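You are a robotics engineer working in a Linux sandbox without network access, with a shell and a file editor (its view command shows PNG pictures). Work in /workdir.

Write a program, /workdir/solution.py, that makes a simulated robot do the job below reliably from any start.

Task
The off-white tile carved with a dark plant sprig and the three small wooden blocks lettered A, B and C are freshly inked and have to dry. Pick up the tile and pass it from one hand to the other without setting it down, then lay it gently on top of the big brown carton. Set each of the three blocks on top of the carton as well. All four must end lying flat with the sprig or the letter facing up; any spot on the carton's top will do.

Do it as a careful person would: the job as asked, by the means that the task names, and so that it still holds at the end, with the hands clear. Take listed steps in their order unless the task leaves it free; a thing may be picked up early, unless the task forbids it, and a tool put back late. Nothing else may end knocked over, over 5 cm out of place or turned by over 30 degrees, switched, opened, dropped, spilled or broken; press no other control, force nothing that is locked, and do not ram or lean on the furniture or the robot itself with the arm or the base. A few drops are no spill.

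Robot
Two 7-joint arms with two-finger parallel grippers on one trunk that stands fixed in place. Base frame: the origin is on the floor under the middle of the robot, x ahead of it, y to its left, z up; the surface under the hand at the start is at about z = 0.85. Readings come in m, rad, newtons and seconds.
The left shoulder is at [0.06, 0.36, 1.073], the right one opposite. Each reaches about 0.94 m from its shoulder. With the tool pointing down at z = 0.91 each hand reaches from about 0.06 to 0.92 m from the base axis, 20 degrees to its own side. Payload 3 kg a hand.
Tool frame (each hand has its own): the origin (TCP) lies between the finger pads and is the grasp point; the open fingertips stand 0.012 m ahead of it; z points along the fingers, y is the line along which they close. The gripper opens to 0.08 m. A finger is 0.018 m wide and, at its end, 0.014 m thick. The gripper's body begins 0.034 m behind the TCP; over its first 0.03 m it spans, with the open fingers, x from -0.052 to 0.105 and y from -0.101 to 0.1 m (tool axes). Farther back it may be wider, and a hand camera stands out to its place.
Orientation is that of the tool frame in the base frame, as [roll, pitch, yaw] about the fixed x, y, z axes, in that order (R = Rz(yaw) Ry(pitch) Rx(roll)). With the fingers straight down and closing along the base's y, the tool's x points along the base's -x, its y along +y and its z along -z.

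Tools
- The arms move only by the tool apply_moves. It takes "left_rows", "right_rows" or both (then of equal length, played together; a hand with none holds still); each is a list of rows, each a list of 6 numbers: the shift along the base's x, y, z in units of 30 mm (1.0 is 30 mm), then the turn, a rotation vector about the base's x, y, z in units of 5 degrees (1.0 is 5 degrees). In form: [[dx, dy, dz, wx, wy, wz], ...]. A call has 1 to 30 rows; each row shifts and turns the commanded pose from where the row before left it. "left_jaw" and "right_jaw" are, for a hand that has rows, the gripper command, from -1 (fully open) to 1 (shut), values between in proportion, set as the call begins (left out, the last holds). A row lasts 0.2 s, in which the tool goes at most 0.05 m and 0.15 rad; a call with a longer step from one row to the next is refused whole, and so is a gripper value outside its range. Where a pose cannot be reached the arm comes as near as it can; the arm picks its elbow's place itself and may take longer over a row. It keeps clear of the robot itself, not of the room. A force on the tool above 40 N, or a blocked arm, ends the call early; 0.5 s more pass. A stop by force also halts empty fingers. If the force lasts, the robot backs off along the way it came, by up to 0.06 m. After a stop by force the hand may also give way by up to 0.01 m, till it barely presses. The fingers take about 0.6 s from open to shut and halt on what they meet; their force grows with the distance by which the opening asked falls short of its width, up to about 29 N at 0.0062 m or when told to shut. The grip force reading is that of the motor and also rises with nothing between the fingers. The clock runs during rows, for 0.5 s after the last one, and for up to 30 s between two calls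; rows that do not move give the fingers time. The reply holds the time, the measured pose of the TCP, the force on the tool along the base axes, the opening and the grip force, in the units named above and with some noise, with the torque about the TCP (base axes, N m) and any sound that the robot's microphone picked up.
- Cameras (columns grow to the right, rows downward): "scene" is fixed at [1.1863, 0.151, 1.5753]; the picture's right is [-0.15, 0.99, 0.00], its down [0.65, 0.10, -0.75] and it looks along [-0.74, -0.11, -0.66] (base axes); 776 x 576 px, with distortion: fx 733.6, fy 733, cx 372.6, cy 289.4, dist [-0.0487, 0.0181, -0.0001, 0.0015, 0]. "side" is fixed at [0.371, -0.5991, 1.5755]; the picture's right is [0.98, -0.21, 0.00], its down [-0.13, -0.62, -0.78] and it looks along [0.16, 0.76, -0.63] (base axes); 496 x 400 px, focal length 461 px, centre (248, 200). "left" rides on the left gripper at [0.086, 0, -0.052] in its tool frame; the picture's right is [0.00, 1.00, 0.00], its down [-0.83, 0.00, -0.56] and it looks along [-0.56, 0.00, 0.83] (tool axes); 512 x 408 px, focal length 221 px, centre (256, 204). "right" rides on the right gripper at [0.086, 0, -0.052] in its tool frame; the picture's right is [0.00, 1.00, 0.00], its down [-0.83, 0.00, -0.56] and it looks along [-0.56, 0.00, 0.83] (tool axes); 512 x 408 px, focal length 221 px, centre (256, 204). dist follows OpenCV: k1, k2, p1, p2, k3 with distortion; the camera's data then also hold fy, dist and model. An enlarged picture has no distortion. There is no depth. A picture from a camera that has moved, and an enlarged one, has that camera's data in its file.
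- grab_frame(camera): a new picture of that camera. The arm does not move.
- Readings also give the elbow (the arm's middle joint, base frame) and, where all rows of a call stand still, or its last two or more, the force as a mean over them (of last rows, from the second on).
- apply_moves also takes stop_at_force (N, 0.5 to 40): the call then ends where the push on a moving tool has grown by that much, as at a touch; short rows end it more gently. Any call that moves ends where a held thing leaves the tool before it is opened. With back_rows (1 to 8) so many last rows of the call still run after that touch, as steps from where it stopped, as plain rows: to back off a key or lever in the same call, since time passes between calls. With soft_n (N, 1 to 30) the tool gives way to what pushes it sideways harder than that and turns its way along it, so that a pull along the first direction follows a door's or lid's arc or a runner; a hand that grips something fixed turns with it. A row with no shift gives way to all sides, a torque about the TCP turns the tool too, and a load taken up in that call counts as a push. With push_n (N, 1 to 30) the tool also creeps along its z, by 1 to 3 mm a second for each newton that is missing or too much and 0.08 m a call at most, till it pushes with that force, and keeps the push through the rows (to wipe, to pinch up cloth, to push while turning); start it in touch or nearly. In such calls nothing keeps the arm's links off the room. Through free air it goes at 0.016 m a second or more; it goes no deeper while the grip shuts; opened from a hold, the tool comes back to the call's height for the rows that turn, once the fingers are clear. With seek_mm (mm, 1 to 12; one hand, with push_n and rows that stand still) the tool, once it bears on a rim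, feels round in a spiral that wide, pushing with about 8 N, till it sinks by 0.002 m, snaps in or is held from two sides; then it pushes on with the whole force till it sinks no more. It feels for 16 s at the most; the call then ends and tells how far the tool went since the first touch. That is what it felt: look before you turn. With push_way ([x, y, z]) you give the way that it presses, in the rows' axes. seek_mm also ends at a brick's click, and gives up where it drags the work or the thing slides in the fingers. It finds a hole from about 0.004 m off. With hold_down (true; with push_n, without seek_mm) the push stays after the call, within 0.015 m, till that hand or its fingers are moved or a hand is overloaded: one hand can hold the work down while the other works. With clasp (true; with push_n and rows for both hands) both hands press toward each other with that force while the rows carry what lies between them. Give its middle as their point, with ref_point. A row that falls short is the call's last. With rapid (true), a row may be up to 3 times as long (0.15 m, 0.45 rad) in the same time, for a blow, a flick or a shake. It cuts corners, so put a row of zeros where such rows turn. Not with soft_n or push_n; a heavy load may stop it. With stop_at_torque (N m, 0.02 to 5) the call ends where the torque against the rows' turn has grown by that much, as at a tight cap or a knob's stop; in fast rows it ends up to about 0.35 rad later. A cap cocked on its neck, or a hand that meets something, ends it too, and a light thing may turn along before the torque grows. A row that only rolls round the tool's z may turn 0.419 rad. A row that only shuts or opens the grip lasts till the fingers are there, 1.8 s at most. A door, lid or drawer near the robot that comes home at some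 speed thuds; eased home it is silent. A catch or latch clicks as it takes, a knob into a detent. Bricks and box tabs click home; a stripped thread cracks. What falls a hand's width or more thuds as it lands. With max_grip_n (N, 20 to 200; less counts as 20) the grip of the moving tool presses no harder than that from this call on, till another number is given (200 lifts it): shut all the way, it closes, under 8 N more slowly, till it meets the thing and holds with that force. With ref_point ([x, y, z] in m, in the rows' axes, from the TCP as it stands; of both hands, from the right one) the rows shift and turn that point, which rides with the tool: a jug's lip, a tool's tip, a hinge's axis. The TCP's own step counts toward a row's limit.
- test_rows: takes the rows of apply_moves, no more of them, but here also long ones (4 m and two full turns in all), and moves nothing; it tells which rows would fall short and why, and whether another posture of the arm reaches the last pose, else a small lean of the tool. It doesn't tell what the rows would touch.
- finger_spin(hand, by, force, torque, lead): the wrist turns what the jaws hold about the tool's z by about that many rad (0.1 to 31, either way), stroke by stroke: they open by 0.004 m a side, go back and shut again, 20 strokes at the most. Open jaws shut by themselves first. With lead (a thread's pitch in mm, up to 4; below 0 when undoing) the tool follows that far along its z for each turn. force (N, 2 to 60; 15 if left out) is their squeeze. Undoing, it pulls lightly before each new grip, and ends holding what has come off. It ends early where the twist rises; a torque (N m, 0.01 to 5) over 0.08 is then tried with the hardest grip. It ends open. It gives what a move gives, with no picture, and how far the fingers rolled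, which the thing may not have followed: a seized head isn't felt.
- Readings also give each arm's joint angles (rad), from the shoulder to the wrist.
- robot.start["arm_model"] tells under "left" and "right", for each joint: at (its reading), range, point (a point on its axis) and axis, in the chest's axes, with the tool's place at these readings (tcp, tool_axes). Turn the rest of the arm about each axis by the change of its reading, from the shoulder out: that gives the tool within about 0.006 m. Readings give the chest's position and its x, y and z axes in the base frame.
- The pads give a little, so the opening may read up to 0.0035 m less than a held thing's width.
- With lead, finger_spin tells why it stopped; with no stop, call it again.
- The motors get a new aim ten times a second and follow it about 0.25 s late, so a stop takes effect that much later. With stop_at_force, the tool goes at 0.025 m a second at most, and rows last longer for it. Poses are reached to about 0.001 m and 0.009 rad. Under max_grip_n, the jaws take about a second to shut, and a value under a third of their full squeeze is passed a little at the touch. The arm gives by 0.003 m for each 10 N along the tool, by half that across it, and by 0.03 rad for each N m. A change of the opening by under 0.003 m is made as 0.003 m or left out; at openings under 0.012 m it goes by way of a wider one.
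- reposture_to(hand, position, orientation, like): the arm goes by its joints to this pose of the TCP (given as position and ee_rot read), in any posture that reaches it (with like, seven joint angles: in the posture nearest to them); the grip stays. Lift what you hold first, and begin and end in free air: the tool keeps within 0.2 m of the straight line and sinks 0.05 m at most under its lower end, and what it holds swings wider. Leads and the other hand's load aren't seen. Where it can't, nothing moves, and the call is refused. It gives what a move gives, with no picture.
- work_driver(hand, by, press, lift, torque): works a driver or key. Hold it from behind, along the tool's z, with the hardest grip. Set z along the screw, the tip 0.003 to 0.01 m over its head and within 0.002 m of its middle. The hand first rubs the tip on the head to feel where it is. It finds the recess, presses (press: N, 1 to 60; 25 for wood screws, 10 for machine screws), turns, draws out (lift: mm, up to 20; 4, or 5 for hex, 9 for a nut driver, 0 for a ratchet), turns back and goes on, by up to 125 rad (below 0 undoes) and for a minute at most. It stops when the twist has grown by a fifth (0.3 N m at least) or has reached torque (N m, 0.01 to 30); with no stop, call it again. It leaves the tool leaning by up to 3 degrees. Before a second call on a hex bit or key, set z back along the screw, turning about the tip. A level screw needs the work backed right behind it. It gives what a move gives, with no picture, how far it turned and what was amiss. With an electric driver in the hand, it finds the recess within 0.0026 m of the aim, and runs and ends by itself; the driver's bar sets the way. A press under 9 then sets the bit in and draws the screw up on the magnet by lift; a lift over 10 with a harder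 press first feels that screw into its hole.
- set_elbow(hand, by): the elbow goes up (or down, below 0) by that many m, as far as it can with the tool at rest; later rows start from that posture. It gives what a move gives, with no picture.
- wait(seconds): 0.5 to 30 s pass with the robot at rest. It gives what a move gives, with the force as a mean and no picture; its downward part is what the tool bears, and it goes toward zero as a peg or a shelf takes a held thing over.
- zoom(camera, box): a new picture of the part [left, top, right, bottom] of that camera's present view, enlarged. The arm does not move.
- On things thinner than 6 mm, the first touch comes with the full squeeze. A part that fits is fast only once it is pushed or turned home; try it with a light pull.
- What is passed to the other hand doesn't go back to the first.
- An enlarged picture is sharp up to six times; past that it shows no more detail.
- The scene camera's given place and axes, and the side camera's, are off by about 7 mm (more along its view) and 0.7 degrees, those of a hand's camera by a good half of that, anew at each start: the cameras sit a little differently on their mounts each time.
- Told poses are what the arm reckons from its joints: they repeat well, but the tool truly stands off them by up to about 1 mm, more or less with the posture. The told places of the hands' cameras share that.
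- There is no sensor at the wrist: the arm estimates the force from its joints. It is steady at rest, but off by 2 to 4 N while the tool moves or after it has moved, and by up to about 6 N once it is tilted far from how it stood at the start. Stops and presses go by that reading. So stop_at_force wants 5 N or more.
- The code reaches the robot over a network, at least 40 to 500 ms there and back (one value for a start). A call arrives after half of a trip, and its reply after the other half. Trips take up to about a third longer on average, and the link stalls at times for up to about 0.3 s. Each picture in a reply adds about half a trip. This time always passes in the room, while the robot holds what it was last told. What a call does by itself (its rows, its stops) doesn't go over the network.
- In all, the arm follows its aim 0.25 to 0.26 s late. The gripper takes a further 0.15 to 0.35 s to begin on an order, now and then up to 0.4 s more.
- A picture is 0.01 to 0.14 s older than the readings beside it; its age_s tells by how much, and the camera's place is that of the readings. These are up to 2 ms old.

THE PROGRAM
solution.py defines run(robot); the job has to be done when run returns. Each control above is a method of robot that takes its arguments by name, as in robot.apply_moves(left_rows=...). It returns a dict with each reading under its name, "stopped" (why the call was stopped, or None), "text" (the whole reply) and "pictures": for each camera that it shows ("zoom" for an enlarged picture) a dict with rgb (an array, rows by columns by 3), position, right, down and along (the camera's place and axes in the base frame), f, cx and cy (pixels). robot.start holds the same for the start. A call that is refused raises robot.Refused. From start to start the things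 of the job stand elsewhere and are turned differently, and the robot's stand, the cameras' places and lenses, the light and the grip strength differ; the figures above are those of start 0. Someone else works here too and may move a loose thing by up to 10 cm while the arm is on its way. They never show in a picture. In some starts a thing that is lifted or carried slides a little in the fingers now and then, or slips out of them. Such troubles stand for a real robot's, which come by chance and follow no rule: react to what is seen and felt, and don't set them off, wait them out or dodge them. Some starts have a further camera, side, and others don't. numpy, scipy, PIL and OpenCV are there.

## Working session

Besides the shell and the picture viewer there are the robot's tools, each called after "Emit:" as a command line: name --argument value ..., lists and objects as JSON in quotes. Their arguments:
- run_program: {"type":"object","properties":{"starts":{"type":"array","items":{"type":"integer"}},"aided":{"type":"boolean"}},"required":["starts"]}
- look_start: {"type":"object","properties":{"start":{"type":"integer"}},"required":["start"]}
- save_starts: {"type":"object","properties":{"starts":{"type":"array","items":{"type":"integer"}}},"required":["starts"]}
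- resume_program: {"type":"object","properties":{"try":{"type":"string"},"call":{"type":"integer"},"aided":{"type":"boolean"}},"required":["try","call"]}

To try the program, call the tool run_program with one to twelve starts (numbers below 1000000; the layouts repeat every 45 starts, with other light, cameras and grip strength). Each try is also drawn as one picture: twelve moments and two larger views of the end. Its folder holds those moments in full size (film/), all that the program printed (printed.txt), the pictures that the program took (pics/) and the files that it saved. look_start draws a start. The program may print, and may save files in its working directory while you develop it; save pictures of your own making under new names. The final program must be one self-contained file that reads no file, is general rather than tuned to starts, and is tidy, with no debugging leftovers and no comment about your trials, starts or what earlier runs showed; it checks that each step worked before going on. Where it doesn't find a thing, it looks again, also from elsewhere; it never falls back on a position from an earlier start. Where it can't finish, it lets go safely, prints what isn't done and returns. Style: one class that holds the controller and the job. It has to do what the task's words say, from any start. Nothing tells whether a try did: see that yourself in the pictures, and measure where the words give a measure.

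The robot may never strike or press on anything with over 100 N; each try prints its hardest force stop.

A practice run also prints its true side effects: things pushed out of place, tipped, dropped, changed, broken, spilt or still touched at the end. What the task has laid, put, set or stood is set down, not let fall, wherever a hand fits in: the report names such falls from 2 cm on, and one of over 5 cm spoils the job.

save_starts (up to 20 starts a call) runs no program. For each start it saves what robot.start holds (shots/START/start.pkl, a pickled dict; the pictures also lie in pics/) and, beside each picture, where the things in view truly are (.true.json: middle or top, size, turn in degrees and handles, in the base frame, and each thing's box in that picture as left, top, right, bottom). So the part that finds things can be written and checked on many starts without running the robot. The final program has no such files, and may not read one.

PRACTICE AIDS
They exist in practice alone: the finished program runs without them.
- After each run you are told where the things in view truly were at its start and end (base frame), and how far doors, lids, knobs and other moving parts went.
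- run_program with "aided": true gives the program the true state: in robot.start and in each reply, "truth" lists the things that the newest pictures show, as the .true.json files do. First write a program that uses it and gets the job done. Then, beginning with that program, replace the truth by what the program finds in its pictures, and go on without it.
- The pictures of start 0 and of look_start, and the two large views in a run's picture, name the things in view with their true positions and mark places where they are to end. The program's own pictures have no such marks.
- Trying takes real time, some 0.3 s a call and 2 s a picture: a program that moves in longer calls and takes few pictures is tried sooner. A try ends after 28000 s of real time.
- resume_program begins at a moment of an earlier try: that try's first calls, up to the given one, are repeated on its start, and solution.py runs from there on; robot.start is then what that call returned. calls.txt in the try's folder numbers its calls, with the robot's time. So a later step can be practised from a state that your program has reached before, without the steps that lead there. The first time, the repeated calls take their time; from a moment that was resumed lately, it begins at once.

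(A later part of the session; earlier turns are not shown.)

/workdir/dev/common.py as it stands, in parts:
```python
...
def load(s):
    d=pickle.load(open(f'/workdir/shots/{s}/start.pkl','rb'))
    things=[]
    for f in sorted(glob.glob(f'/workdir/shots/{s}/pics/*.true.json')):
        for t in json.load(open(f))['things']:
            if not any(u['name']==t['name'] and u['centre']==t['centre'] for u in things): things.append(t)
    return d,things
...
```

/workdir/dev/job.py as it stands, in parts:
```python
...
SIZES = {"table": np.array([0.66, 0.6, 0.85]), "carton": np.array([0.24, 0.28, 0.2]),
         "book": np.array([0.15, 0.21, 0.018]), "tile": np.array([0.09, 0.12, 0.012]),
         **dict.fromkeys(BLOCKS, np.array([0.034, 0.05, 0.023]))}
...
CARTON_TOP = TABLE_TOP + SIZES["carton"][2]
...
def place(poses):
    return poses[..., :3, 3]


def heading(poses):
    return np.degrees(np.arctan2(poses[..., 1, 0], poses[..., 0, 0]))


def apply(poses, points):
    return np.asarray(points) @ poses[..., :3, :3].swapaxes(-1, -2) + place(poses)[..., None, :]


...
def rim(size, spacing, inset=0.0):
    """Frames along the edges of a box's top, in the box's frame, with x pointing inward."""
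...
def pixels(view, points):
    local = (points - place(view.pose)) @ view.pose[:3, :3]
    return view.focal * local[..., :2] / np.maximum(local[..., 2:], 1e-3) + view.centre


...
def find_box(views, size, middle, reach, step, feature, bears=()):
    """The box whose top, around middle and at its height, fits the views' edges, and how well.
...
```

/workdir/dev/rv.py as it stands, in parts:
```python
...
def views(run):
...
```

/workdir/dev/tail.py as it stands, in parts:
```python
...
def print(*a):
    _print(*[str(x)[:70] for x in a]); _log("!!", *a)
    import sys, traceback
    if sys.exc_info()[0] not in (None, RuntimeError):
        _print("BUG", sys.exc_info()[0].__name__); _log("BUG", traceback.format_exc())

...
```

Emit:
run_program --starts '[245,246,247,248,249,250,251,252,253,254,255,256]'

```text
start 245: the program ran to its end; ended at 252 s after 121 calls; force stops 0; side effects: none; picture: runs/031_start245/film.png
truly, at the start (base frame, m): lino block middle [0.42, 0.119, 0.856], turned -165.0 degrees; stock carton middle [0.794, -0.156, 0.95], turned -170.0 degrees; type block middle [0.446, 0.246, 0.862], turned 70.0 degrees; type block middle [0.523, 0.059, 0.862], turned 160.0 degrees; type block middle [0.72, 0.282, 0.862], turned 86.0 degrees; edition book middle [0.45, -0.18, 0.859], turned 0.0 degrees
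truly, at the end (base frame, m): lino block middle [0.747, -0.111, 1.056], turned -156.0 degrees; stock carton middle [0.794, -0.156, 0.95], turned -170.0 degrees; type block middle [0.819, -0.044, 1.062], turned -90.0 degrees; type block middle [0.759, -0.23, 1.062], turned 120.0 degrees; type block middle [0.814, -0.266, 1.062], turned 90.0 degrees
truly, parts that move: paper table etching paper drawer slides from 0 (shut) to 381 (open) mm: 0 at the start, 0 to 0 on the way, 0 at the end; paper table blotters drawer slides from 0 (shut) to 381 (open) mm: 0 at the start, 0 to 0 on the way, 0 at the end; paper table white mounts drawer slides from 0 (shut) to 381 (open) mm: 0 at the start, 0 to 0 on the way, 0 at the end; paper table cream mounts drawer slides from 0 (shut) to 381 (open) mm: 0 at the start, 0 to 0 on the way, 0 at the end; easel ledge slides from 0 (shut) to 400 (open) mm: -0 at the start, -0 to -0 on the way, -0 at the end
All four lie on the carton.

start 246: the program ran to its end; ended at 662 s after 272 calls; force stops 0; side effects: none; picture: runs/031_start246/film.png
truly, at the start (base frame, m): lino block middle [0.733, 0.172, 0.856], turned -39.0 degrees; stock carton middle [0.668, -0.296, 0.95], turned -143.0 degrees; type block middle [0.647, 0.084, 0.862], turned -132.0 degrees; type block middle [0.581, 0.007, 0.862], turned 131.0 degrees; type block middle [0.697, 0.321, 0.862], turned 50.0 degrees
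truly, at the end (base frame, m): lino block middle [0.645, -0.25, 1.056], turned 22.0 degrees; stock carton middle [0.669, -0.297, 0.95], turned -143.0 degrees; type block middle [0.744, -0.323, 1.062], turned 150.0 degrees; type block middle [0.672, -0.378, 1.062], turned 90.0 degrees; type block middle [0.553, -0.27, 1.062], turned 31.0 degrees
truly, parts that move: paper table etching paper drawer slides from 0 (shut) to 381 (open) mm: 0 at the start, 0 to 0 on the way, 0 at the end; paper table blotters drawer slides from 0 (shut) to 381 (open) mm: 0 at the start, 0 to 0 on the way, 0 at the end; easel ledge slides from 0 (shut) to 400 (open) mm: -0 at the start, -0 to -0 on the way, -0 at the end; paper table white mounts drawer slides from 0 (shut) to 381 (open) mm: 0 at the start, 0 to 0 on the way, 0 at the end
Trouble: A slipped out of the right hand
Trouble: C slipped out of the left hand
Trouble: C slipped out of the left hand
C doesn't lie with its print up
C doesn't lie with its print up
Trouble: C slipped out of the right hand
Trouble: C slipped out of the right hand
Trouble: C slipped out of the right hand
All four lie on the carton.

start 247: the program ran to its end; ended at 179 s after 88 calls; force stops 0; side effects: none; picture: runs/031_start247/film.png
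truly, at the start (base frame, m): lino block middle [0.366, 0.256, 0.856], turned 34.0 degrees; stock carton middle [0.831, -0.123, 0.95], turned -10.0 degrees; type block middle [0.448, 0.108, 0.862], turned 144.0 degrees; type block middle [0.62, 0.316, 0.862], turned -26.0 degrees; type block middle [0.55, 0.258, 0.862], turned -85.0 degrees; edition book middle [0.4, -0.13, 0.859], turned 0.0 degrees; etching paper middle [0.42, -0.11, 0.85], its own corners [[0.345, -0.205, 0.85], [0.495, -0.205, 0.85], [0.495, -0.015, 0.85], [0.345, -0.015, 0.85]], 100% lying open; etching paper middle [0.61, -0.11, 0.85], its own corners [[0.535, -0.205, 0.85], [0.685, -0.205, 0.85], [0.685, -0.015, 0.85], [0.535, -0.015, 0.85]], 100% lying open
truly, at the end (base frame, m): lino block middle [0.325, 0.077, 0.856], turned 48.0 degrees; stock carton middle [0.831, -0.123, 0.95], turned -10.0 degrees; type block middle [0.448, 0.108, 0.862], turned 144.0 degrees; type block middle [0.62, 0.316, 0.862], turned -26.0 degrees; type block middle [0.55, 0.258, 0.862], turned -85.0 degrees
truly, parts that move: paper table etching paper drawer slides from 0 (shut) to 381 (open) mm: 0 at the start, 0 to 0 on the way, 0 at the end; paper table blotters drawer slides from 0 (shut) to 381 (open) mm: 0 at the start, 0 to 0 on the way, 0 at the end; paper table white mounts drawer slides from 0 (shut) to 381 (open) mm: 0 at the start, 0 to 0 on the way, 0 at the end
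Trouble: no safe way for the left hand
Trouble: no safe way for the left hand
Trouble: no safe way for the left hand
Trouble: no safe way for the left hand
Trouble: no safe way for the left hand
Trouble: no safe way for the left hand
Trouble: no safe way for the left hand
Trouble: no safe way for the left hand
Trouble: no safe way for the left hand
Trouble: no safe way for the left hand
Trouble: no safe way for the left hand
Trouble: no safe way for the left hand
Trouble: no safe way for the left hand
Trouble: no safe way for the left hand
Trouble: no safe way for the left hand
Trouble: no safe way for the left hand
Not on the carton as asked: tile, A, B, C

start 248: the program ran to its end; ended at 419 s after 202 calls; force stops 0; side effects: none; picture: runs/031_start248/film.png
truly, at the start (base frame, m): lino block middle [0.446, 0.068, 0.856], turned 96.0 degrees; stock carton middle [0.766, -0.166, 0.95], turned 72.0 degrees; type block middle [0.603, 0.173, 0.862], turned -68.0 degrees; type block middle [0.531, 0.251, 0.862], turned 86.0 degrees; type block middle [0.471, 0.227, 0.862], turned 6.0 degrees; etching paper middle [0.61, -0.16, 0.85], its own corners [[0.535, -0.255, 0.85], [0.685, -0.255, 0.85], [0.685, -0.065, 0.85], [0.535, -0.065, 0.85]], 100% lying open; edition book middle [0.4, -0.18, 0.859], turned 0.0 degrees; etching paper middle [0.42, -0.16, 0.85], its own corners [[0.345, -0.255, 0.85], [0.495, -0.255, 0.85], [0.495, -0.065, 0.85], [0.345, -0.065, 0.85]], 100% lying open
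truly, at the end (base frame, m): lino block middle [0.703, -0.103, 1.056], turned 162.0 degrees; stock carton middle [0.766, -0.167, 0.95], turned 73.0 degrees; type block middle [0.711, -0.214, 1.062], turned -90.0 degrees; type block middle [0.772, -0.218, 1.062], turned -90.0 degrees; type block middle [0.646, -0.208, 1.062], turned 60.0 degrees
truly, parts that move: paper table etching paper drawer slides from 0 (shut) to 381 (open) mm: 0 at the start, 0 to 0 on the way, 0 at the end; paper table blotters drawer slides from 0 (shut) to 381 (open) mm: 0 at the start, 0 to 0 on the way, 0 at the end; paper table white mounts drawer slides from 0 (shut) to 381 (open) mm: 0 at the start, 0 to 0 on the way, 0 at the end; paper table cream mounts drawer slides from 0 (shut) to 381 (open) mm: 0 at the start, 0 to 0 on the way, 0 at the end; easel ledge slides from 0 (shut) to 400 (open) mm: -0 at the start, -0 to -0 on the way, -0 at the end
Trouble: C slipped out of the left hand
Trouble: B slipped out of the left hand
Trouble: B slipped out of the left hand
Trouble: C doesn't show where it was
All four lie on the carton.

start 249: the program ran to its end; ended at 368 s after 171 calls; force stops 0; side effects: none; picture: runs/031_start249/film.png
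truly, at the start (base frame, m): lino block middle [0.471, 0.281, 0.856], turned -2.0 degrees; stock carton middle [0.818, -0.113, 0.95], turned 85.0 degrees; type block middle [0.51, 0.15, 0.862], turned -136.0 degrees; type block middle [0.594, 0.164, 0.862], turned 101.0 degrees; type block middle [0.332, 0.294, 0.862], turned 49.0 degrees; edition book middle [0.4, -0.13, 0.859], turned 0.0 degrees; etching paper middle [0.42, -0.11, 0.85], its own corners [[0.345, -0.205, 0.85], [0.495, -0.205, 0.85], [0.495, -0.015, 0.85], [0.345, -0.015, 0.85]], 100% lying open; etching paper middle [0.61, -0.11, 0.85], its own corners [[0.535, -0.205, 0.85], [0.685, -0.205, 0.85], [0.685, -0.015, 0.85], [0.535, -0.015, 0.85]], 100% lying open
truly, at the end (base frame, m): lino block middle [0.741, -0.057, 1.056], turned -7.0 degrees; stock carton middle [0.817, -0.113, 0.95], turned 85.0 degrees; type block middle [0.782, -0.157, 1.062], turned 180.0 degrees; type block middle [0.855, -0.177, 1.062], turned -180.0 degrees; type block middle [0.718, -0.179, 1.062], turned -119.0 degrees
truly, parts that move: paper table etching paper drawer slides from 0 (shut) to 381 (open) mm: 0 at the start, 0 to 0 on the way, 0 at the end; paper table blotters drawer slides from 0 (shut) to 381 (open) mm: 0 at the start, 0 to 0 on the way, 0 at the end; easel ledge slides from 0 (shut) to 400 (open) mm: -0 at the start, -0 to -0 on the way, -0 at the end; paper table white mounts drawer slides from 0 (shut) to 381 (open) mm: 0 at the start, 0 to 0 on the way, 0 at the end; paper table cream mounts drawer slides from 0 (shut) to 381 (open) mm: 0 at the start, 0 to 0 on the way, 0 at the end
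A has moved
A has moved
Trouble: A doesn't show where it was
Trouble: it found no way there; nothing moved
BUG Refused
All four lie on the carton.

start 250: the program ran to its end; ended at 228 s after 107 calls; force stops 0; side effects: none; picture: runs/031_start250/film.png
truly, at the start (base frame, m): lino block middle [0.414, 0.232, 0.856], turned 8.0 degrees; stock carton middle [0.87, -0.206, 0.95], turned 91.0 degrees; type block middle [0.671, 0.098, 0.862], turned 83.0 degrees; type block middle [0.49, 0.03, 0.862], turned 75.0 degrees; type block middle [0.568, 0.031, 0.862], turned 35.0 degrees; edition book middle [0.45, -0.18, 0.859], turned 0.0 degrees; etching paper middle [0.47, -0.16, 0.85], its own corners [[0.395, -0.255, 0.85], [0.545, -0.255, 0.85], [0.545, -0.065, 0.85], [0.395, -0.065, 0.85]], 100% lying open
truly, at the end (base frame, m): lino block middle [0.811, -0.175, 1.056], turned 14.0 degrees; stock carton middle [0.87, -0.205, 0.95], turned 91.0 degrees; type block middle [0.909, -0.176, 1.062], turned 90.0 degrees; type block middle [0.78, -0.299, 1.062], turned 90.0 degrees; type block middle [0.867, -0.283, 1.062], turned 0.0 degrees
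truly, parts that move: paper table etching paper drawer slides from 0 (shut) to 381 (open) mm: 0 at the start, 0 to 0 on the way, 0 at the end; paper table blotters drawer slides from 0 (shut) to 381 (open) mm: 0 at the start, 0 to 0 on the way, 0 at the end; easel ledge slides from 0 (shut) to 400 (open) mm: -0 at the start, -0 to -0 on the way, -0 at the end; paper table white mounts drawer slides from 0 (shut) to 381 (open) mm: 0 at the start, 0 to 0 on the way, 0 at the end; paper table cream mounts drawer slides from 0 (shut) to 381 (open) mm: 0 at the start, 0 to 0 on the way, 0 at the end
All four lie on the carton.

start 251: the program ran to its end; ended at 881 s after 352 calls; force stops 1, the hardest at 40 N; side effects: none; picture: runs/031_start251/film.png
truly, at the start (base frame, m): lino block middle [0.347, 0.242, 0.856], turned 158.0 degrees; stock carton middle [0.799, -0.096, 0.95], turned -86.0 degrees; type block middle [0.671, 0.33, 0.862], turned -89.0 degrees; type block middle [0.539, 0.023, 0.862], turned -68.0 degrees; type block middle [0.42, 0.034, 0.862], turned -62.0 degrees; etching paper middle [0.61, -0.11, 0.85], its own corners [[0.535, -0.205, 0.85], [0.685, -0.205, 0.85], [0.685, -0.015, 0.85], [0.535, -0.015, 0.85]], 100% lying open; edition book middle [0.4, -0.13, 0.859], turned 0.0 degrees; etching paper middle [0.42, -0.11, 0.85], its own corners [[0.345, -0.205, 0.85], [0.495, -0.205, 0.85], [0.495, -0.015, 0.85], [0.345, -0.015, 0.85]], 100% lying open
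truly, at the end (base frame, m): lino block middle [0.761, -0.071, 1.056], turned -174.0 degrees; stock carton middle [0.798, -0.112, 0.95], turned -81.0 degrees; type block middle [0.681, -0.056, 1.062], turned 0.0 degrees; type block middle [0.816, -0.187, 1.062], turned -91.0 degrees; type block middle [0.763, -0.197, 1.062], turned -92.0 degrees
truly, parts that move: paper table etching paper drawer slides from 0 (shut) to 381 (open) mm: 0 at the start, 0 to 0 on the way, 0 at the end; paper table blotters drawer slides from 0 (shut) to 381 (open) mm: 0 at the start, 0 to 0 on the way, 0 at the end; paper table white mounts drawer slides from 0 (shut) to 381 (open) mm: 0 at the start, 0 to 0 on the way, 0 at the end; easel ledge slides from 0 (shut) to 400 (open) mm: -0 at the start, -0 to -0 on the way, -0 at the end; paper table cream mounts drawer slides from 0 (shut) to 381 (open) mm: 0 at the start, 0 to 0 on the way, 0 at the end
Trouble: C doesn't show where it was
Trouble: C slipped out of the right hand
Trouble: C slipped out of the right hand
Trouble: B slipped out of the right hand
Trouble: A slipped out of the left hand
Trouble: the left hand was stopped: stopped in row 19 (left hand): the
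Trouble: A slipped out of the left hand
A doesn't lie with its print up
Trouble: A slipped out of the left hand
A doesn't lie with its print up
Trouble: A slipped out of the left hand
All four lie on the carton.

start 252: the program ran to its end; ended at 405 s after 172 calls; force stops 0; side effects: none; picture: runs/031_start252/film.png
truly, at the start (base frame, m): lino block middle [0.711, 0.131, 0.856], turned 157.0 degrees; stock carton middle [0.712, -0.317, 0.95], turned 144.0 degrees; type block middle [0.813, 0.04, 0.862], turned -102.0 degrees; type block middle [0.568, 0.079, 0.862], turned 42.0 degrees; type block middle [0.701, 0.319, 0.862], turned -151.0 degrees; etching paper middle [0.601, -0.191, 0.85], its own corners [[0.481, -0.205, 0.85], [0.587, -0.311, 0.85], [0.721, -0.176, 0.85], [0.615, -0.07, 0.85]], 100% lying open; edition book middle [0.438, -0.056, 0.859], turned -45.0 degrees; etching paper middle [0.467, -0.056, 0.85], its own corners [[0.347, -0.071, 0.85], [0.453, -0.177, 0.85], [0.587, -0.042, 0.85], [0.481, 0.064, 0.85]], 100% lying open
truly, at the end (base frame, m): lino block middle [0.716, -0.244, 1.056], turned -138.0 degrees; stock carton middle [0.712, -0.316, 0.95], turned 145.0 degrees; type block middle [0.704, -0.396, 1.062], turned -149.0 degrees; type block middle [0.62, -0.332, 1.062], turned -30.0 degrees; type block middle [0.782, -0.345, 1.062], turned 151.0 degrees
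truly, parts that move: paper table etching paper drawer slides from 0 (shut) to 381 (open) mm: 0 at the start, 0 to 0 on the way, 0 at the end; paper table blotters drawer slides from 0 (shut) to 381 (open) mm: 0 at the start, 0 to 0 on the way, 0 at the end; paper table white mounts drawer slides from 0 (shut) to 381 (open) mm: 0 at the start, 0 to 0 on the way, 0 at the end; paper table cream mounts drawer slides from 0 (shut) to 381 (open) mm: 0 at the start, 0 to 0 on the way, 0 at the end
Trouble: B slipped out of the left hand
Trouble: B slipped out of the left hand
Trouble: C doesn't show where it was
All four lie on the carton.

start 253: the program ran to its end; ended at 260 s after 120 calls; force stops 0; side effects: none; picture: runs/031_start253/film.png
truly, at the start (base frame, m): lino block middle [0.538, 0.113, 0.856], turned -95.0 degrees; stock carton middle [0.87, -0.15, 0.95], turned 90.0 degrees; type block middle [0.678, 0.16, 0.862], turned -67.0 degrees; type block middle [0.667, -0.004, 0.862], turned 92.0 degrees; type block middle [0.6, 0.234, 0.862], turned 64.0 degrees; edition book middle [0.45, -0.18, 0.859], turned 0.0 degrees; etching paper middle [0.47, -0.16, 0.85], its own corners [[0.395, -0.255, 0.85], [0.545, -0.255, 0.85], [0.545, -0.065, 0.85], [0.395, -0.065, 0.85]], 100% lying open; etching paper middle [0.66, -0.16, 0.85], its own corners [[0.585, -0.255, 0.85], [0.735, -0.255, 0.85], [0.735, -0.065, 0.85], [0.585, -0.065, 0.85]], 100% lying open; press felt middle [0.842, 0.132, 0.851], its own corners [[0.716, 0.009, 0.851], [0.955, 0.005, 0.851], [0.962, 0.246, 0.851], [0.723, 0.251, 0.851]], 100% lying open
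truly, at the end (base frame, m): lino block middle [0.788, -0.106, 1.056], turned -3.0 degrees; stock carton middle [0.869, -0.15, 0.95], turned 90.0 degrees; type block middle [0.857, -0.211, 1.062], turned -60.0 degrees; type block middle [0.784, -0.224, 1.062], turned 90.0 degrees; type block middle [0.888, -0.12, 1.062], turned 90.0 degrees
truly, parts that move: paper table etching paper drawer slides from 0 (shut) to 381 (open) mm: 0 at the start, 0 to 0 on the way, 0 at the end; paper table blotters drawer slides from 0 (shut) to 381 (open) mm: 0 at the start, 0 to 0 on the way, 0 at the end; paper table white mounts drawer slides from 0 (shut) to 381 (open) mm: 0 at the start, 0 to 0 on the way, 0 at the end; paper table cream mounts drawer slides from 0 (shut) to 381 (open) mm: 0 at the start, 0 to 0 on the way, 0 at the end; easel ledge slides from 0 (shut) to 400 (open) mm: -0 at the start, -0 to -0 on the way, -0 at the end
All four lie on the carton.

start 254: the program ran to its end; ended at 411 s after 181 calls; force stops 0; side effects: none; picture: runs/031_start254/film.png
truly, at the start (base frame, m): lino block middle [0.578, 0.167, 0.856], turned 152.0 degrees; stock carton middle [0.757, -0.262, 0.95], turned 45.0 degrees; type block middle [0.744, 0.274, 0.862], turned 93.0 degrees; type block middle [0.699, 0.152, 0.862], turned -61.0 degrees; type block middle [0.757, 0.037, 0.862], turned -88.0 degrees
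truly, at the end (base frame, m): lino block middle [0.74, -0.183, 1.056], turned -135.0 degrees; stock carton middle [0.755, -0.261, 0.95], turned 45.0 degrees; type block middle [0.756, -0.332, 1.062], turned 60.0 degrees; type block middle [0.659, -0.256, 1.062], turned -119.0 degrees; type block middle [0.8, -0.288, 1.062], turned -120.0 degrees
truly, parts that move: paper table etching paper drawer slides from 0 (shut) to 381 (open) mm: 0 at the start, 0 to 0 on the way, 0 at the end; paper table blotters drawer slides from 0 (shut) to 381 (open) mm: 0 at the start, 0 to 0 on the way, 0 at the end; paper table white mounts drawer slides from 0 (shut) to 381 (open) mm: 0 at the start, 0 to 0 on the way, 0 at the end; paper table cream mounts drawer slides from 0 (shut) to 381 (open) mm: 0 at the start, 0 to 0 on the way, 0 at the end
Trouble: C slipped out of the right hand
Trouble: C slipped out of the left hand
Trouble: C doesn't show where it was
All four lie on the carton.

start 255: the program ran to its end; ended at 268 s after 117 calls; force stops 0; side effects: none; picture: runs/031_start255/film.png
truly, at the start (base frame, m): lino block middle [0.328, 0.136, 0.856], turned -179.0 degrees; stock carton middle [0.834, -0.162, 0.95], turned 80.0 degrees; type block middle [0.457, 0.139, 0.862], turned -81.0 degrees; type block middle [0.433, -0.006, 0.862], turned 45.0 degrees; type block middle [0.513, 0.071, 0.862], turned 51.0 degrees; etching paper middle [0.61, -0.16, 0.85], its own corners [[0.535, -0.255, 0.85], [0.685, -0.255, 0.85], [0.685, -0.065, 0.85], [0.535, -0.065, 0.85]], 100% lying open; etching paper middle [0.42, -0.16, 0.85], its own corners [[0.345, -0.255, 0.85], [0.495, -0.255, 0.85], [0.495, -0.065, 0.85], [0.345, -0.065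, 0.85]], 100% lying open; edition book middle [0.4, -0.18, 0.859], turned 0.0 degrees; painting middle [0.62, 0.68, 1.015], turned 180.0 degrees
truly, at the end (base frame, m): lino block middle [0.774, -0.113, 1.056], turned -37.0 degrees; stock carton middle [0.833, -0.163, 0.95], turned 80.0 degrees; type block middle [0.795, -0.233, 1.062], turned 150.0 degrees; type block middle [0.737, -0.223, 1.062], turned 60.0 degrees; type block middle [0.848, -0.18, 1.062], turned -150.0 degrees
truly, parts that move: paper table etching paper drawer slides from 0 (shut) to 381 (open) mm: 0 at the start, 0 to 0 on the way, 0 at the end; paper table blotters drawer slides from 0 (shut) to 381 (open) mm: 0 at the start, 0 to 0 on the way, 0 at the end; paper table white mounts drawer slides from 0 (shut) to 381 (open) mm: 0 at the start, 0 to 0 on the way, 0 at the end; paper table cream mounts drawer slides from 0 (shut) to 381 (open) mm: 0 at the start, 0 to 0 on the way, 0 at the end
Trouble: C doesn't show where it was
All four lie on the carton.

start 256: the program ran to its end; ended at 411 s after 181 calls; force stops 0; side effects: none; picture: runs/031_start256/film.png
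truly, at the start (base frame, m): lino block middle [0.491, 0.03, 0.856], turned 178.0 degrees; stock carton middle [0.817, -0.174, 0.95], turned 78.0 degrees; type block middle [0.579, -0.002, 0.862], turned 19.0 degrees; type block middle [0.511, 0.134, 0.862], turned 45.0 degrees; type block middle [0.408, 0.247, 0.862], turned 133.0 degrees; etching paper middle [0.61, -0.16, 0.85], its own corners [[0.535, -0.255, 0.85], [0.685, -0.255, 0.85], [0.685, -0.065, 0.85], [0.535, -0.065, 0.85]], 100% lying open; edition book middle [0.4, -0.18, 0.859], turned 0.0 degrees; etching paper middle [0.42, -0.16, 0.85], its own corners [[0.345, -0.255, 0.85], [0.495, -0.255, 0.85], [0.495, -0.065, 0.85], [0.345, -0.065, 0.85]], 100% lying open
truly, at the end (base frame, m): lino block middle [0.764, -0.13, 1.056], turned -179.0 degrees; stock carton middle [0.817, -0.175, 0.95], turned 78.0 degrees; type block middle [0.775, -0.244, 1.062], turned -90.0 degrees; type block middle [0.855, -0.229, 1.062], turned 90.0 degrees; type block middle [0.694, -0.211, 1.062], turned 0.0 degrees
truly, parts that move: paper table etching paper drawer slides from 0 (shut) to 381 (open) mm: 0 at the start, 0 to 0 on the way, 0 at the end; paper table blotters drawer slides from 0 (shut) to 381 (open) mm: 0 at the start, 0 to 0 on the way, 0 at the end; paper table white mounts drawer slides from 0 (shut) to 381 (open) mm: 0 at the start, 0 to 0 on the way, 0 at the end; paper table cream mounts drawer slides from 0 (shut) to 381 (open) mm: 0 at the start, 0 to 0 on the way, 0 at the end
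Trouble: B doesn't show where it was
Trouble: B slipped out of the right hand
B doesn't lie with its print up
All four lie on the carton.
```

```bash
cd /workdir/dev; head -32 ../runs/031_start247/debug.txt | cut -c1-250; echo ......; grep -n -B14 -A6 "was stopped" ../runs/031_start251/debug.txt | cut -c1-250; echo .....; grep -n -B8 -A18 "found no way there; nothing moved$" ../runs/031_start249/debug.txt | head -40 | cut -c1-200; grep -h "shove" ../runs/031*/debug.txt | sort | uniq -c
```

```text
[0] survey []
    carton (0.8261,-0.1209,0.9500,-9.7); book (0.3951,-0.1312,0.8590,0.2); table (0.6204,0.0484,0.4250,-0.2); tile (0.3664,0.2544,0.8560,34.6); A (0.4472,0.1071,0.8615,143.0); B (0.6203,0.3152,0.8615,-26.3); C (0.5500,0.2572,0.8615,-85.4)
  (call 14)
[26] pick_tile []
[26] push_tile []
[26] push []
    notice tile (0.3657,0.2540,0.8560,35.2) d=1 L=0.90; A unseen; B unseen; C unseen
    right {'stop_at_force': 10} open=None -> w=0.0750 at [0.371  0.2996 0.8654] F=[ 1.1  0.3 -0.2] stop=
    right {'stop_at_force': 10} open=None -> w=0.0750 at [0.3213 0.1318 0.8655] F=[ 0.2  0.9 -0.3] stop=
    right {'stop_at_force': 10} open=None -> w=0.0750 at [0.3107 0.0928 0.8659] F=[ 0.7  2.3 -0.3] stop=
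    right {'stop_at_force': 10} open=None -> w=0.0750 at [0.3097 0.0956 0.8648] F=[ 0.9  1.7 -0.1] stop=
    shove rest=0
    notice tile (0.3067,0.0448,0.8560,36.5) d=5 L=0.94
  (call 27)
[65] pick_tile []
    notice tile (0.3067,0.0448,0.8560,36.5) d=0 L=0.94; A (0.4472,0.1071,0.8615,143.0) d=0 L=0.97; B (0.6203,0.3152,0.8615,-26.3) d=0 L=0.94; C (0.5500,0.2572,0.8615,-85.4) d=0 L=0.97
    right {'stop_at_force': 10} open=None -> w=0.0441 at [0.2523 0.0579 0.8558] F=[ 1.6 -1.4 -0.6] stop=
    right {} open=0 -> w=0.0117 at [0.2524 0.058  0.856 ] F=[ 1.6 -1.5  0.3] stop=
  (call 32)
[80] hand_over []
[82] locate ['tile']
    notice tile (0.4966,0.0306,1.0500,49.8) d=1 L=0.93
!! Trouble: no safe way for the left hand
  (call 36)
[90] hand_over []
[91] locate ['tile']
    notice tile (0.4964,0.0311,1.1200,49.7) d=1 L=0.94
!! Trouble: no safe way for the left hand
  (call 39)
[94] hand_over []
[96] locate ['tile']
    notice tile (0.4968,0.0304,1.1200,49.1) d=1 L=0.94
......
111-!! Trouble: A slipped out of the left hand
112-[409] survey []
113-    trace@193 0 fit=0.78
114-[426] examine ['B']
115-[426] examine ['C']
116-[426] examine ['B']
117-[426] examine ['C']
118-[462] examine ['B']
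119-[485] examine ['B']
120-[509] examine ['C']
121-[533] examine ['C']
122-[557] examine ['B']
123-[580] examine ['C']
124-    left {} open=0.08 -> w=0.0795 at [0.6829 0.0924 1.0059] F=[-1.4 -0.7 -0.3] stop=stopped in row 19 (left hand): the force on the tool passed its limit 
125:!! Trouble: the left hand was stopped: stopped in row 19 (left hand): the force on the tool passed its limit at 40 N (the readings are from after the stop); the commanded pose is now the measured one
126-[599] survey []
127-[599] swing ['left']
128-    left {} open=0.08 -> w=0.0795 at [0.356  0.3804 1.3337] F=[ 0.5 -0.4 -0.2] stop=
129-    carton (0.8006,-0.1140,0.9500,-82.0); book (0.4005,-0.1319,0.8590,0.1); table (0.6196,0.0485,0.4250,0.1); tile (0.7627,-0.0714,1.0560,-173.5); A (0.6807,0.3278,0.8615,-102.1); B (0.8185,-0.1889,1.0615,-91.9); C (0.7650,-0.1993,1.0615,-92.5)
130-  (call 249)
131-[621] move_block []
.....
88-    notice A (0.7836,-0.1553,1.0615,178.7) d=2 L=0.99
89-  (call 127)
90-[268] move_block []
91-    notice B (0.5936,0.1643,0.8615,101.0) d=1 L=0.97
92-    left {'stop_at_force': 10} open=None -> w=0.0557 at [0.5994 0.1661 0.8672] F=[-1.5 -0.3 -0.2] stop=
93-    left {} open=0 -> w=0.0336 at [0.5994 0.1661 0.8672] F=[-1.6 -0.3 -0.3] stop=
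94-[284] set_block ['left']
95-[284] swing ['left']
96:!! Trouble: it found no way there; nothing moved
97-BUG Traceback (most recent call last):
98-  File "solution.py", line 1576, in work
99-    if not self.step():
100-           ~~~~~~~~~^^
101-  File "solution.py", line 1684, in _step2
102-    return _step(self)
103-  File "solution.py", line 1547, in step
104-    self.pick_block(blocks)
105-    ~~~~~~~~~~~~~~~^^^^^^^^
106-  File "solution.py", line 1468, in pick_block
107-    return self.move_block(grasp, keep_free)
108-           ~~~~~~~~~~~~~~~^^^^^^^^^^^^^^^^^^
109-  File "solution.py", line 1606, in outer
110-    return inner(self, *a, **k)
111-  File "solution.py", line 1484, in move_block
112-    self.set_block(hand, lane)
113-    ~~~~~~~~~~~~~~^^^^^^^^^^^^
114-  File "solution.py", line 1606, in outer
--
128-                                            ^^^^^^^^^^^^^^^^^^^^^^^^^^^^^^^^^^^^^^^^^^^^^^^^
129-  File "solution.py", line 1667, in g
130-    r = f(**a); self.n += 1
133-           ~~~~~~~~~~~~^^
136:Refused: it found no way there; nothing moved
137-
138-  (call 136)
139-[290] set_block ['left']
     24     shove rest=0
      1     shove rest=126
      1     shove rest=134
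      1     shove rest=180
      1     shove rest=51
      1     shove rest=54
```

```bash
cd /workdir/dev; grep -n "" ../runs/031_start251/debug.txt | sed -n '88,113p' | cut -c1-230; cat > t51.py <<'E'
from rv import *
run='031_start251'; V=views(run); ns=[n for n in sorted(V) if 180<n<=193]; print(ns)
vs=[V[n] for n in ns[-5:]]
right=np.array([0.72,-0.15,CARTON_TOP])
c,fit=find_box(vs[-2:],SIZES['carton'],right,0.3,0.006,colour); print(place(c.pose),heading(c.pose),fit)
c2,fit=find_box(vs[-2:],SIZES['carton'],np.array([0.799,-0.096,CARTON_TOP]),0.01,0.006,colour); print(place(c2.pose),heading(c2.pose),fit)
ims=[]
for v in vs[-2:]:
    im=np.nan_to_num(v.rgb).astype(np.uint8)[...,::-1].copy()
    for b,col in ((c,(0,0,255)),(c2,(0,255,0))):
        for q in pixels(v,apply(b.pose,place(rim(b.size,0.02)))): cv2.circle(im,tuple(np.clip(np.rint(q),-999,999).astype(int).tolist()),1,col,-1)
    ims.append(im)
cv2.imwrite('o.png',np.hstack(ims))
E
python t51.py
```

```text
88:[316] move_block []
89:    notice B (0.5394,0.0235,0.8615,-67.4) d=1 L=0.88; A unseen
90:    right {'stop_at_force': 10} open=None -> w=0.0714 at [0.5405 0.0237 0.8672] F=[-0.6 -0.8  1.8] stop=
91:    right {} open=0 -> w=0.0496 at [0.5404 0.0238 0.8671] F=[-0.5 -1.   1.7] stop=
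92:    SLIP 148 right [0.54  0.023 0.948] [ 3.14 -0.   -1.18] stopped in row 5 (ri of 5 [0 0 0 0 0 0]
93:!! Trouble: B slipped out of the right hand
94:[335] survey []
95:    carton (0.8009,-0.0959,0.9500,-86.6); book (0.4005,-0.1320,0.8590,-0.0); table (0.6196,0.0485,0.4250,0.1); tile (0.7245,-0.0613,1.0560,-176.3); A (0.6680,0.3282,0.8615,-89.3); B (0.5369,0.0208,0.8615,-67.2); C (0.7233,-0.17
96:  (call 161)
97:[352] move_block []
98:    notice B (0.5402,0.0226,0.8615,-67.8) d=4 L=0.97; A unseen
99:    right {'stop_at_force': 10} open=None -> w=0.0559 at [0.5409 0.0236 0.8687] F=[ 0.1 -0.7  1.4] stop=
100:    right {} open=0 -> w=0.0333 at [0.541  0.0237 0.8686] F=[-0.1 -0.6  1.8] stop=
101:[373] set_block ['right']
102:    right {'stop_at_force': 6} open=None -> w=0.0333 at [ 0.7836 -0.1718  1.0691] F=[-1.  -2.   2.2] stop=stopped in row 14 (right hand): the force on the tool changed by as mu
103:    right {} open=0.0553 -> w=0.0555 at [ 0.7836 -0.1718  1.069 ] F=[-1.1 -2.   1.9] stop=
104:    notice B (0.7830,-0.1720,1.0615,-90.4) d=1 L=0.97
105:  (call 173)
106:[388] move_block []
107:    notice A (0.6703,0.3297,0.8615,-89.2) d=3 L=0.98
108:    left {'stop_at_force': 10} open=None -> w=0.0559 at [0.6762 0.3294 0.8673] F=[-0.7 -1.2 -0.2] stop=
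109:    left {} open=0 -> w=0.0337 at [0.6762 0.3295 0.8675] F=[-0.7 -1.3 -0.2] stop=
110:    SLIP 180 left [0.676 0.33  0.944] [-3.14 -0.52 -3.13] stopped in row 4 (le of 5 [0.   0.   0.67 0.   0.   0.  ]
111:!! Trouble: A slipped out of the left hand
112:[409] survey []
113:    trace@193 0 fit=0.78
[185, 187, 189, 191, 193]
[0.424 0.146 0.95 ] 0.2469407273201298 0.23787165
[ 0.811 -0.091  0.95 ] 4.346078643283492 0.038306978
```

View /workdir/dev/o.png

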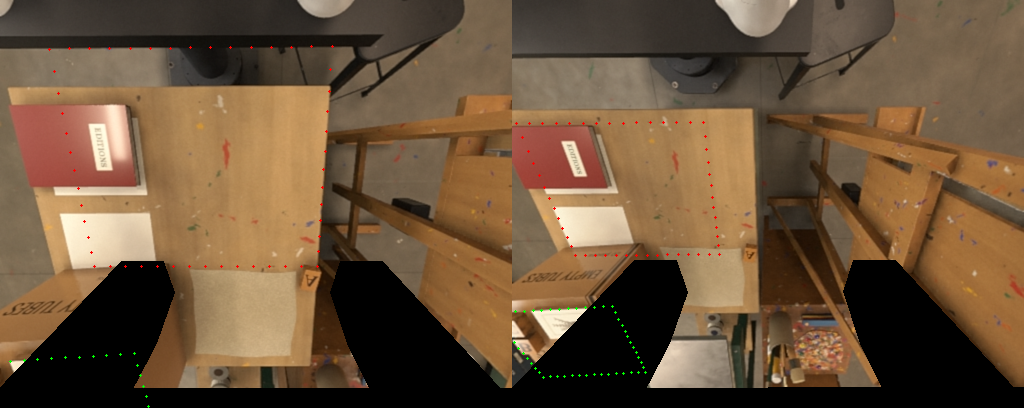

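```bash
cd /workdir/dev; sed -i 's/vs\[-2:\]/vs[:2]/g' t51.py; python t51.py
```

```text
[185, 187, 189, 191, 193]
[ 1.003 -0.092  0.95 ] -89.98263047980501 0.38209632
[ 0.801 -0.096  0.95 ] -86.50272435832804 0.38715106
```

View /workdir/dev/o.png

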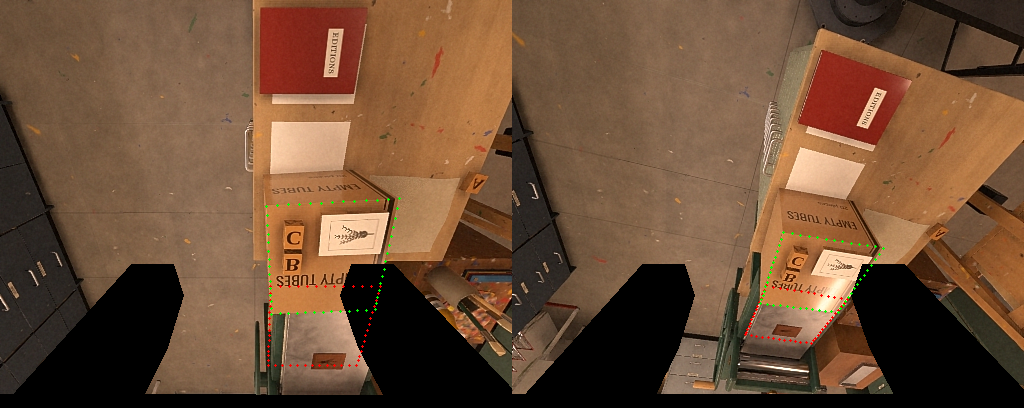

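```bash
cd /workdir/dev; python - <<'E'
import pickle,numpy as np
np.set_printoptions(precision=2,suppress=True)
R=pickle.load(open('t53.pkl','rb'))
rows=[]
for run,j,r in R:
    t=r[r[:,0]==1]; f=r[r[:,0]==0]
    if len(f): rows.append((t[0,1]-f[:,1].max() if len(t) else -9,run,j,t[:1,1:5].round(2).tolist(),f[0,1:].round(2).tolist()))
for r in sorted(rows)[:18]: print(f'{r[0]:.2f}',*r[1:])
T=np.vstack([r[r[:,0]==1][:1] for _,_,r in R]); F=np.vstack([r[r[:,0]==0] for _,_,r in R])
print(np.nanquantile(T[:,1:5],[0,0.05,0.5],0)); print(np.nanquantile(F[:,1:5],[0.5,0.95,1],0))
E
```

```text
-0.00 251 5 [[0.38, 0.46, 0.4, 0.91]] [0.38, 0.25, 0.24, 0.41, 1.0, -0.09]
0.02 206 5 [[0.39, 0.48, 0.42, 0.8]] [0.37, 0.26, 0.27, 0.31, 1.01, -0.09]
0.02 251 4 [[0.39, 0.43, 0.4, 0.91]] [0.36, 0.26, 0.25, 0.41, 1.0, -0.09]
0.03 251 3 [[0.4, 0.47, 0.42, 0.9]] [0.38, 0.25, 0.24, 0.41, 1.0, -0.09]
0.03 251 0 [[0.41, 0.5, 0.41, 0.92]] [0.38, 0.27, 0.25, 0.41, 1.0, -0.09]
0.04 251 1 [[0.41, 0.47, 0.39, 0.91]] [0.37, 0.26, 0.26, 0.41, 1.0, -0.09]
0.04 246 0 [[0.46, 0.37, 0.41, 0.81]] [0.42, 0.23, 0.19, 0.8, 0.58, -0.25]
0.04 254 3 [[0.45, 0.41, 0.45, 0.8]] [0.41, 0.17, 0.1, 0.75, 0.57, -0.04]
0.05 251 2 [[0.41, 0.48, 0.45, 0.9]] [0.37, 0.24, 0.24, 0.41, 1.0, -0.09]
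0.06 206 0 [[0.41, 0.56, 0.56, 0.82]] [0.36, 0.24, 0.22, 0.31, 1.01, -0.09]
0.06 225 5 [[0.52, 0.52, 0.4, 0.75]] [0.46, 0.27, 0.3, 0.25, 1.01, -0.1]
0.07 203 1 [[0.47, 0.42, 0.36, 0.82]] [0.4, 0.21, 0.19, 0.29, 1.01, -0.12]
0.08 214 0 [[0.4, 0.58, 0.56, 0.78]] [0.32, 0.39, 0.41, 0.73, 0.79, -0.13]
0.08 194 1 [[0.44, 0.55, 0.66, 0.75]] [0.36, 0.22, 0.2, 0.23, 1.02, -0.12]
0.09 204 0 [[0.44, 0.59, 0.49, 0.84]] [0.35, 0.38, 0.32, 0.84, 0.81, -0.16]
0.09 252 3 [[0.45, 0.48, 0.42, 0.85]] [0.36, 0.11, 0.07, 0.76, 0.51, -0.16]
0.10 234 0 [[0.55, 0.65, 0.64, 0.82]] [0.45, 0.17, 0.16, 0.28, 1.01, -0.12]
0.10 251 8 [[0.46, 0.48, 0.4, 0.94]] [0.36, 0.21, 0.21, 0.41, 1.02, -0.09]
[[0.38 0.29 0.25 0.7 ]
 [0.41 0.42 0.39 0.75]
 [0.54 0.57 0.56 0.8 ]]
[[0.33 0.24 0.21 0.69]
 [0.41 0.36 0.37 0.85]
 [0.46 0.46 0.44 0.9 ]]
```

```bash
cd /workdir/dev; python - <<'E'
import pickle,numpy as np
np.set_printoptions(precision=2,suppress=True)
R=pickle.load(open('t53.pkl','rb'))
for lab,w in (('fit+o2',[1,1,0]),('fit+o5',[1,0,1]),('all',[1,.5,.5])):
    rows=[]
    for run,j,r in R:
        t=r[r[:,0]==1]; f=r[r[:,0]==0]
        if len(f): rows.append((round(float(t[0,1:4]@w-(f[:,1:4]@w).max()),2),run,j,f[(f[:,1:4]@w).argmax(),5:].round(2).tolist()))
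    print(lab,sorted(rows)[:6], 'min true',min(r[r[:,0]==1][0,1:4]@w for _,_,r in R))
E
```

```text
fit+o2 [(0.16, '218', 0, [0.81, -0.13]), (0.18, '246', 0, [0.58, -0.25]), (0.2, '251', 4, [1.0, -0.09]), (0.21, '251', 5, [1.0, -0.09]), (0.21, '254', 3, [0.61, 0.0]), (0.24, '206', 5, [1.01, -0.09])] min true 0.8205430767150536
fit+o5 [(0.08, '218', 0, [0.81, -0.13]), (0.16, '225', 5, [1.01, -0.1]), (0.16, '251', 5, [1.0, -0.09]), (0.17, '206', 5, [1.01, -0.09]), (0.17, '251', 1, [1.0, -0.09]), (0.17, '251', 4, [1.0, -0.09])] min true 0.7834678941929538
all [(0.12, '218', 0, [0.81, -0.13]), (0.19, '251', 4, [1.0, -0.09]), (0.19, '251', 5, [1.0, -0.09]), (0.2, '206', 5, [1.01, -0.09]), (0.21, '251', 1, [1.0, -0.09]), (0.22, '246', 0, [0.58, -0.25])] min true 0.8048601167770519
```

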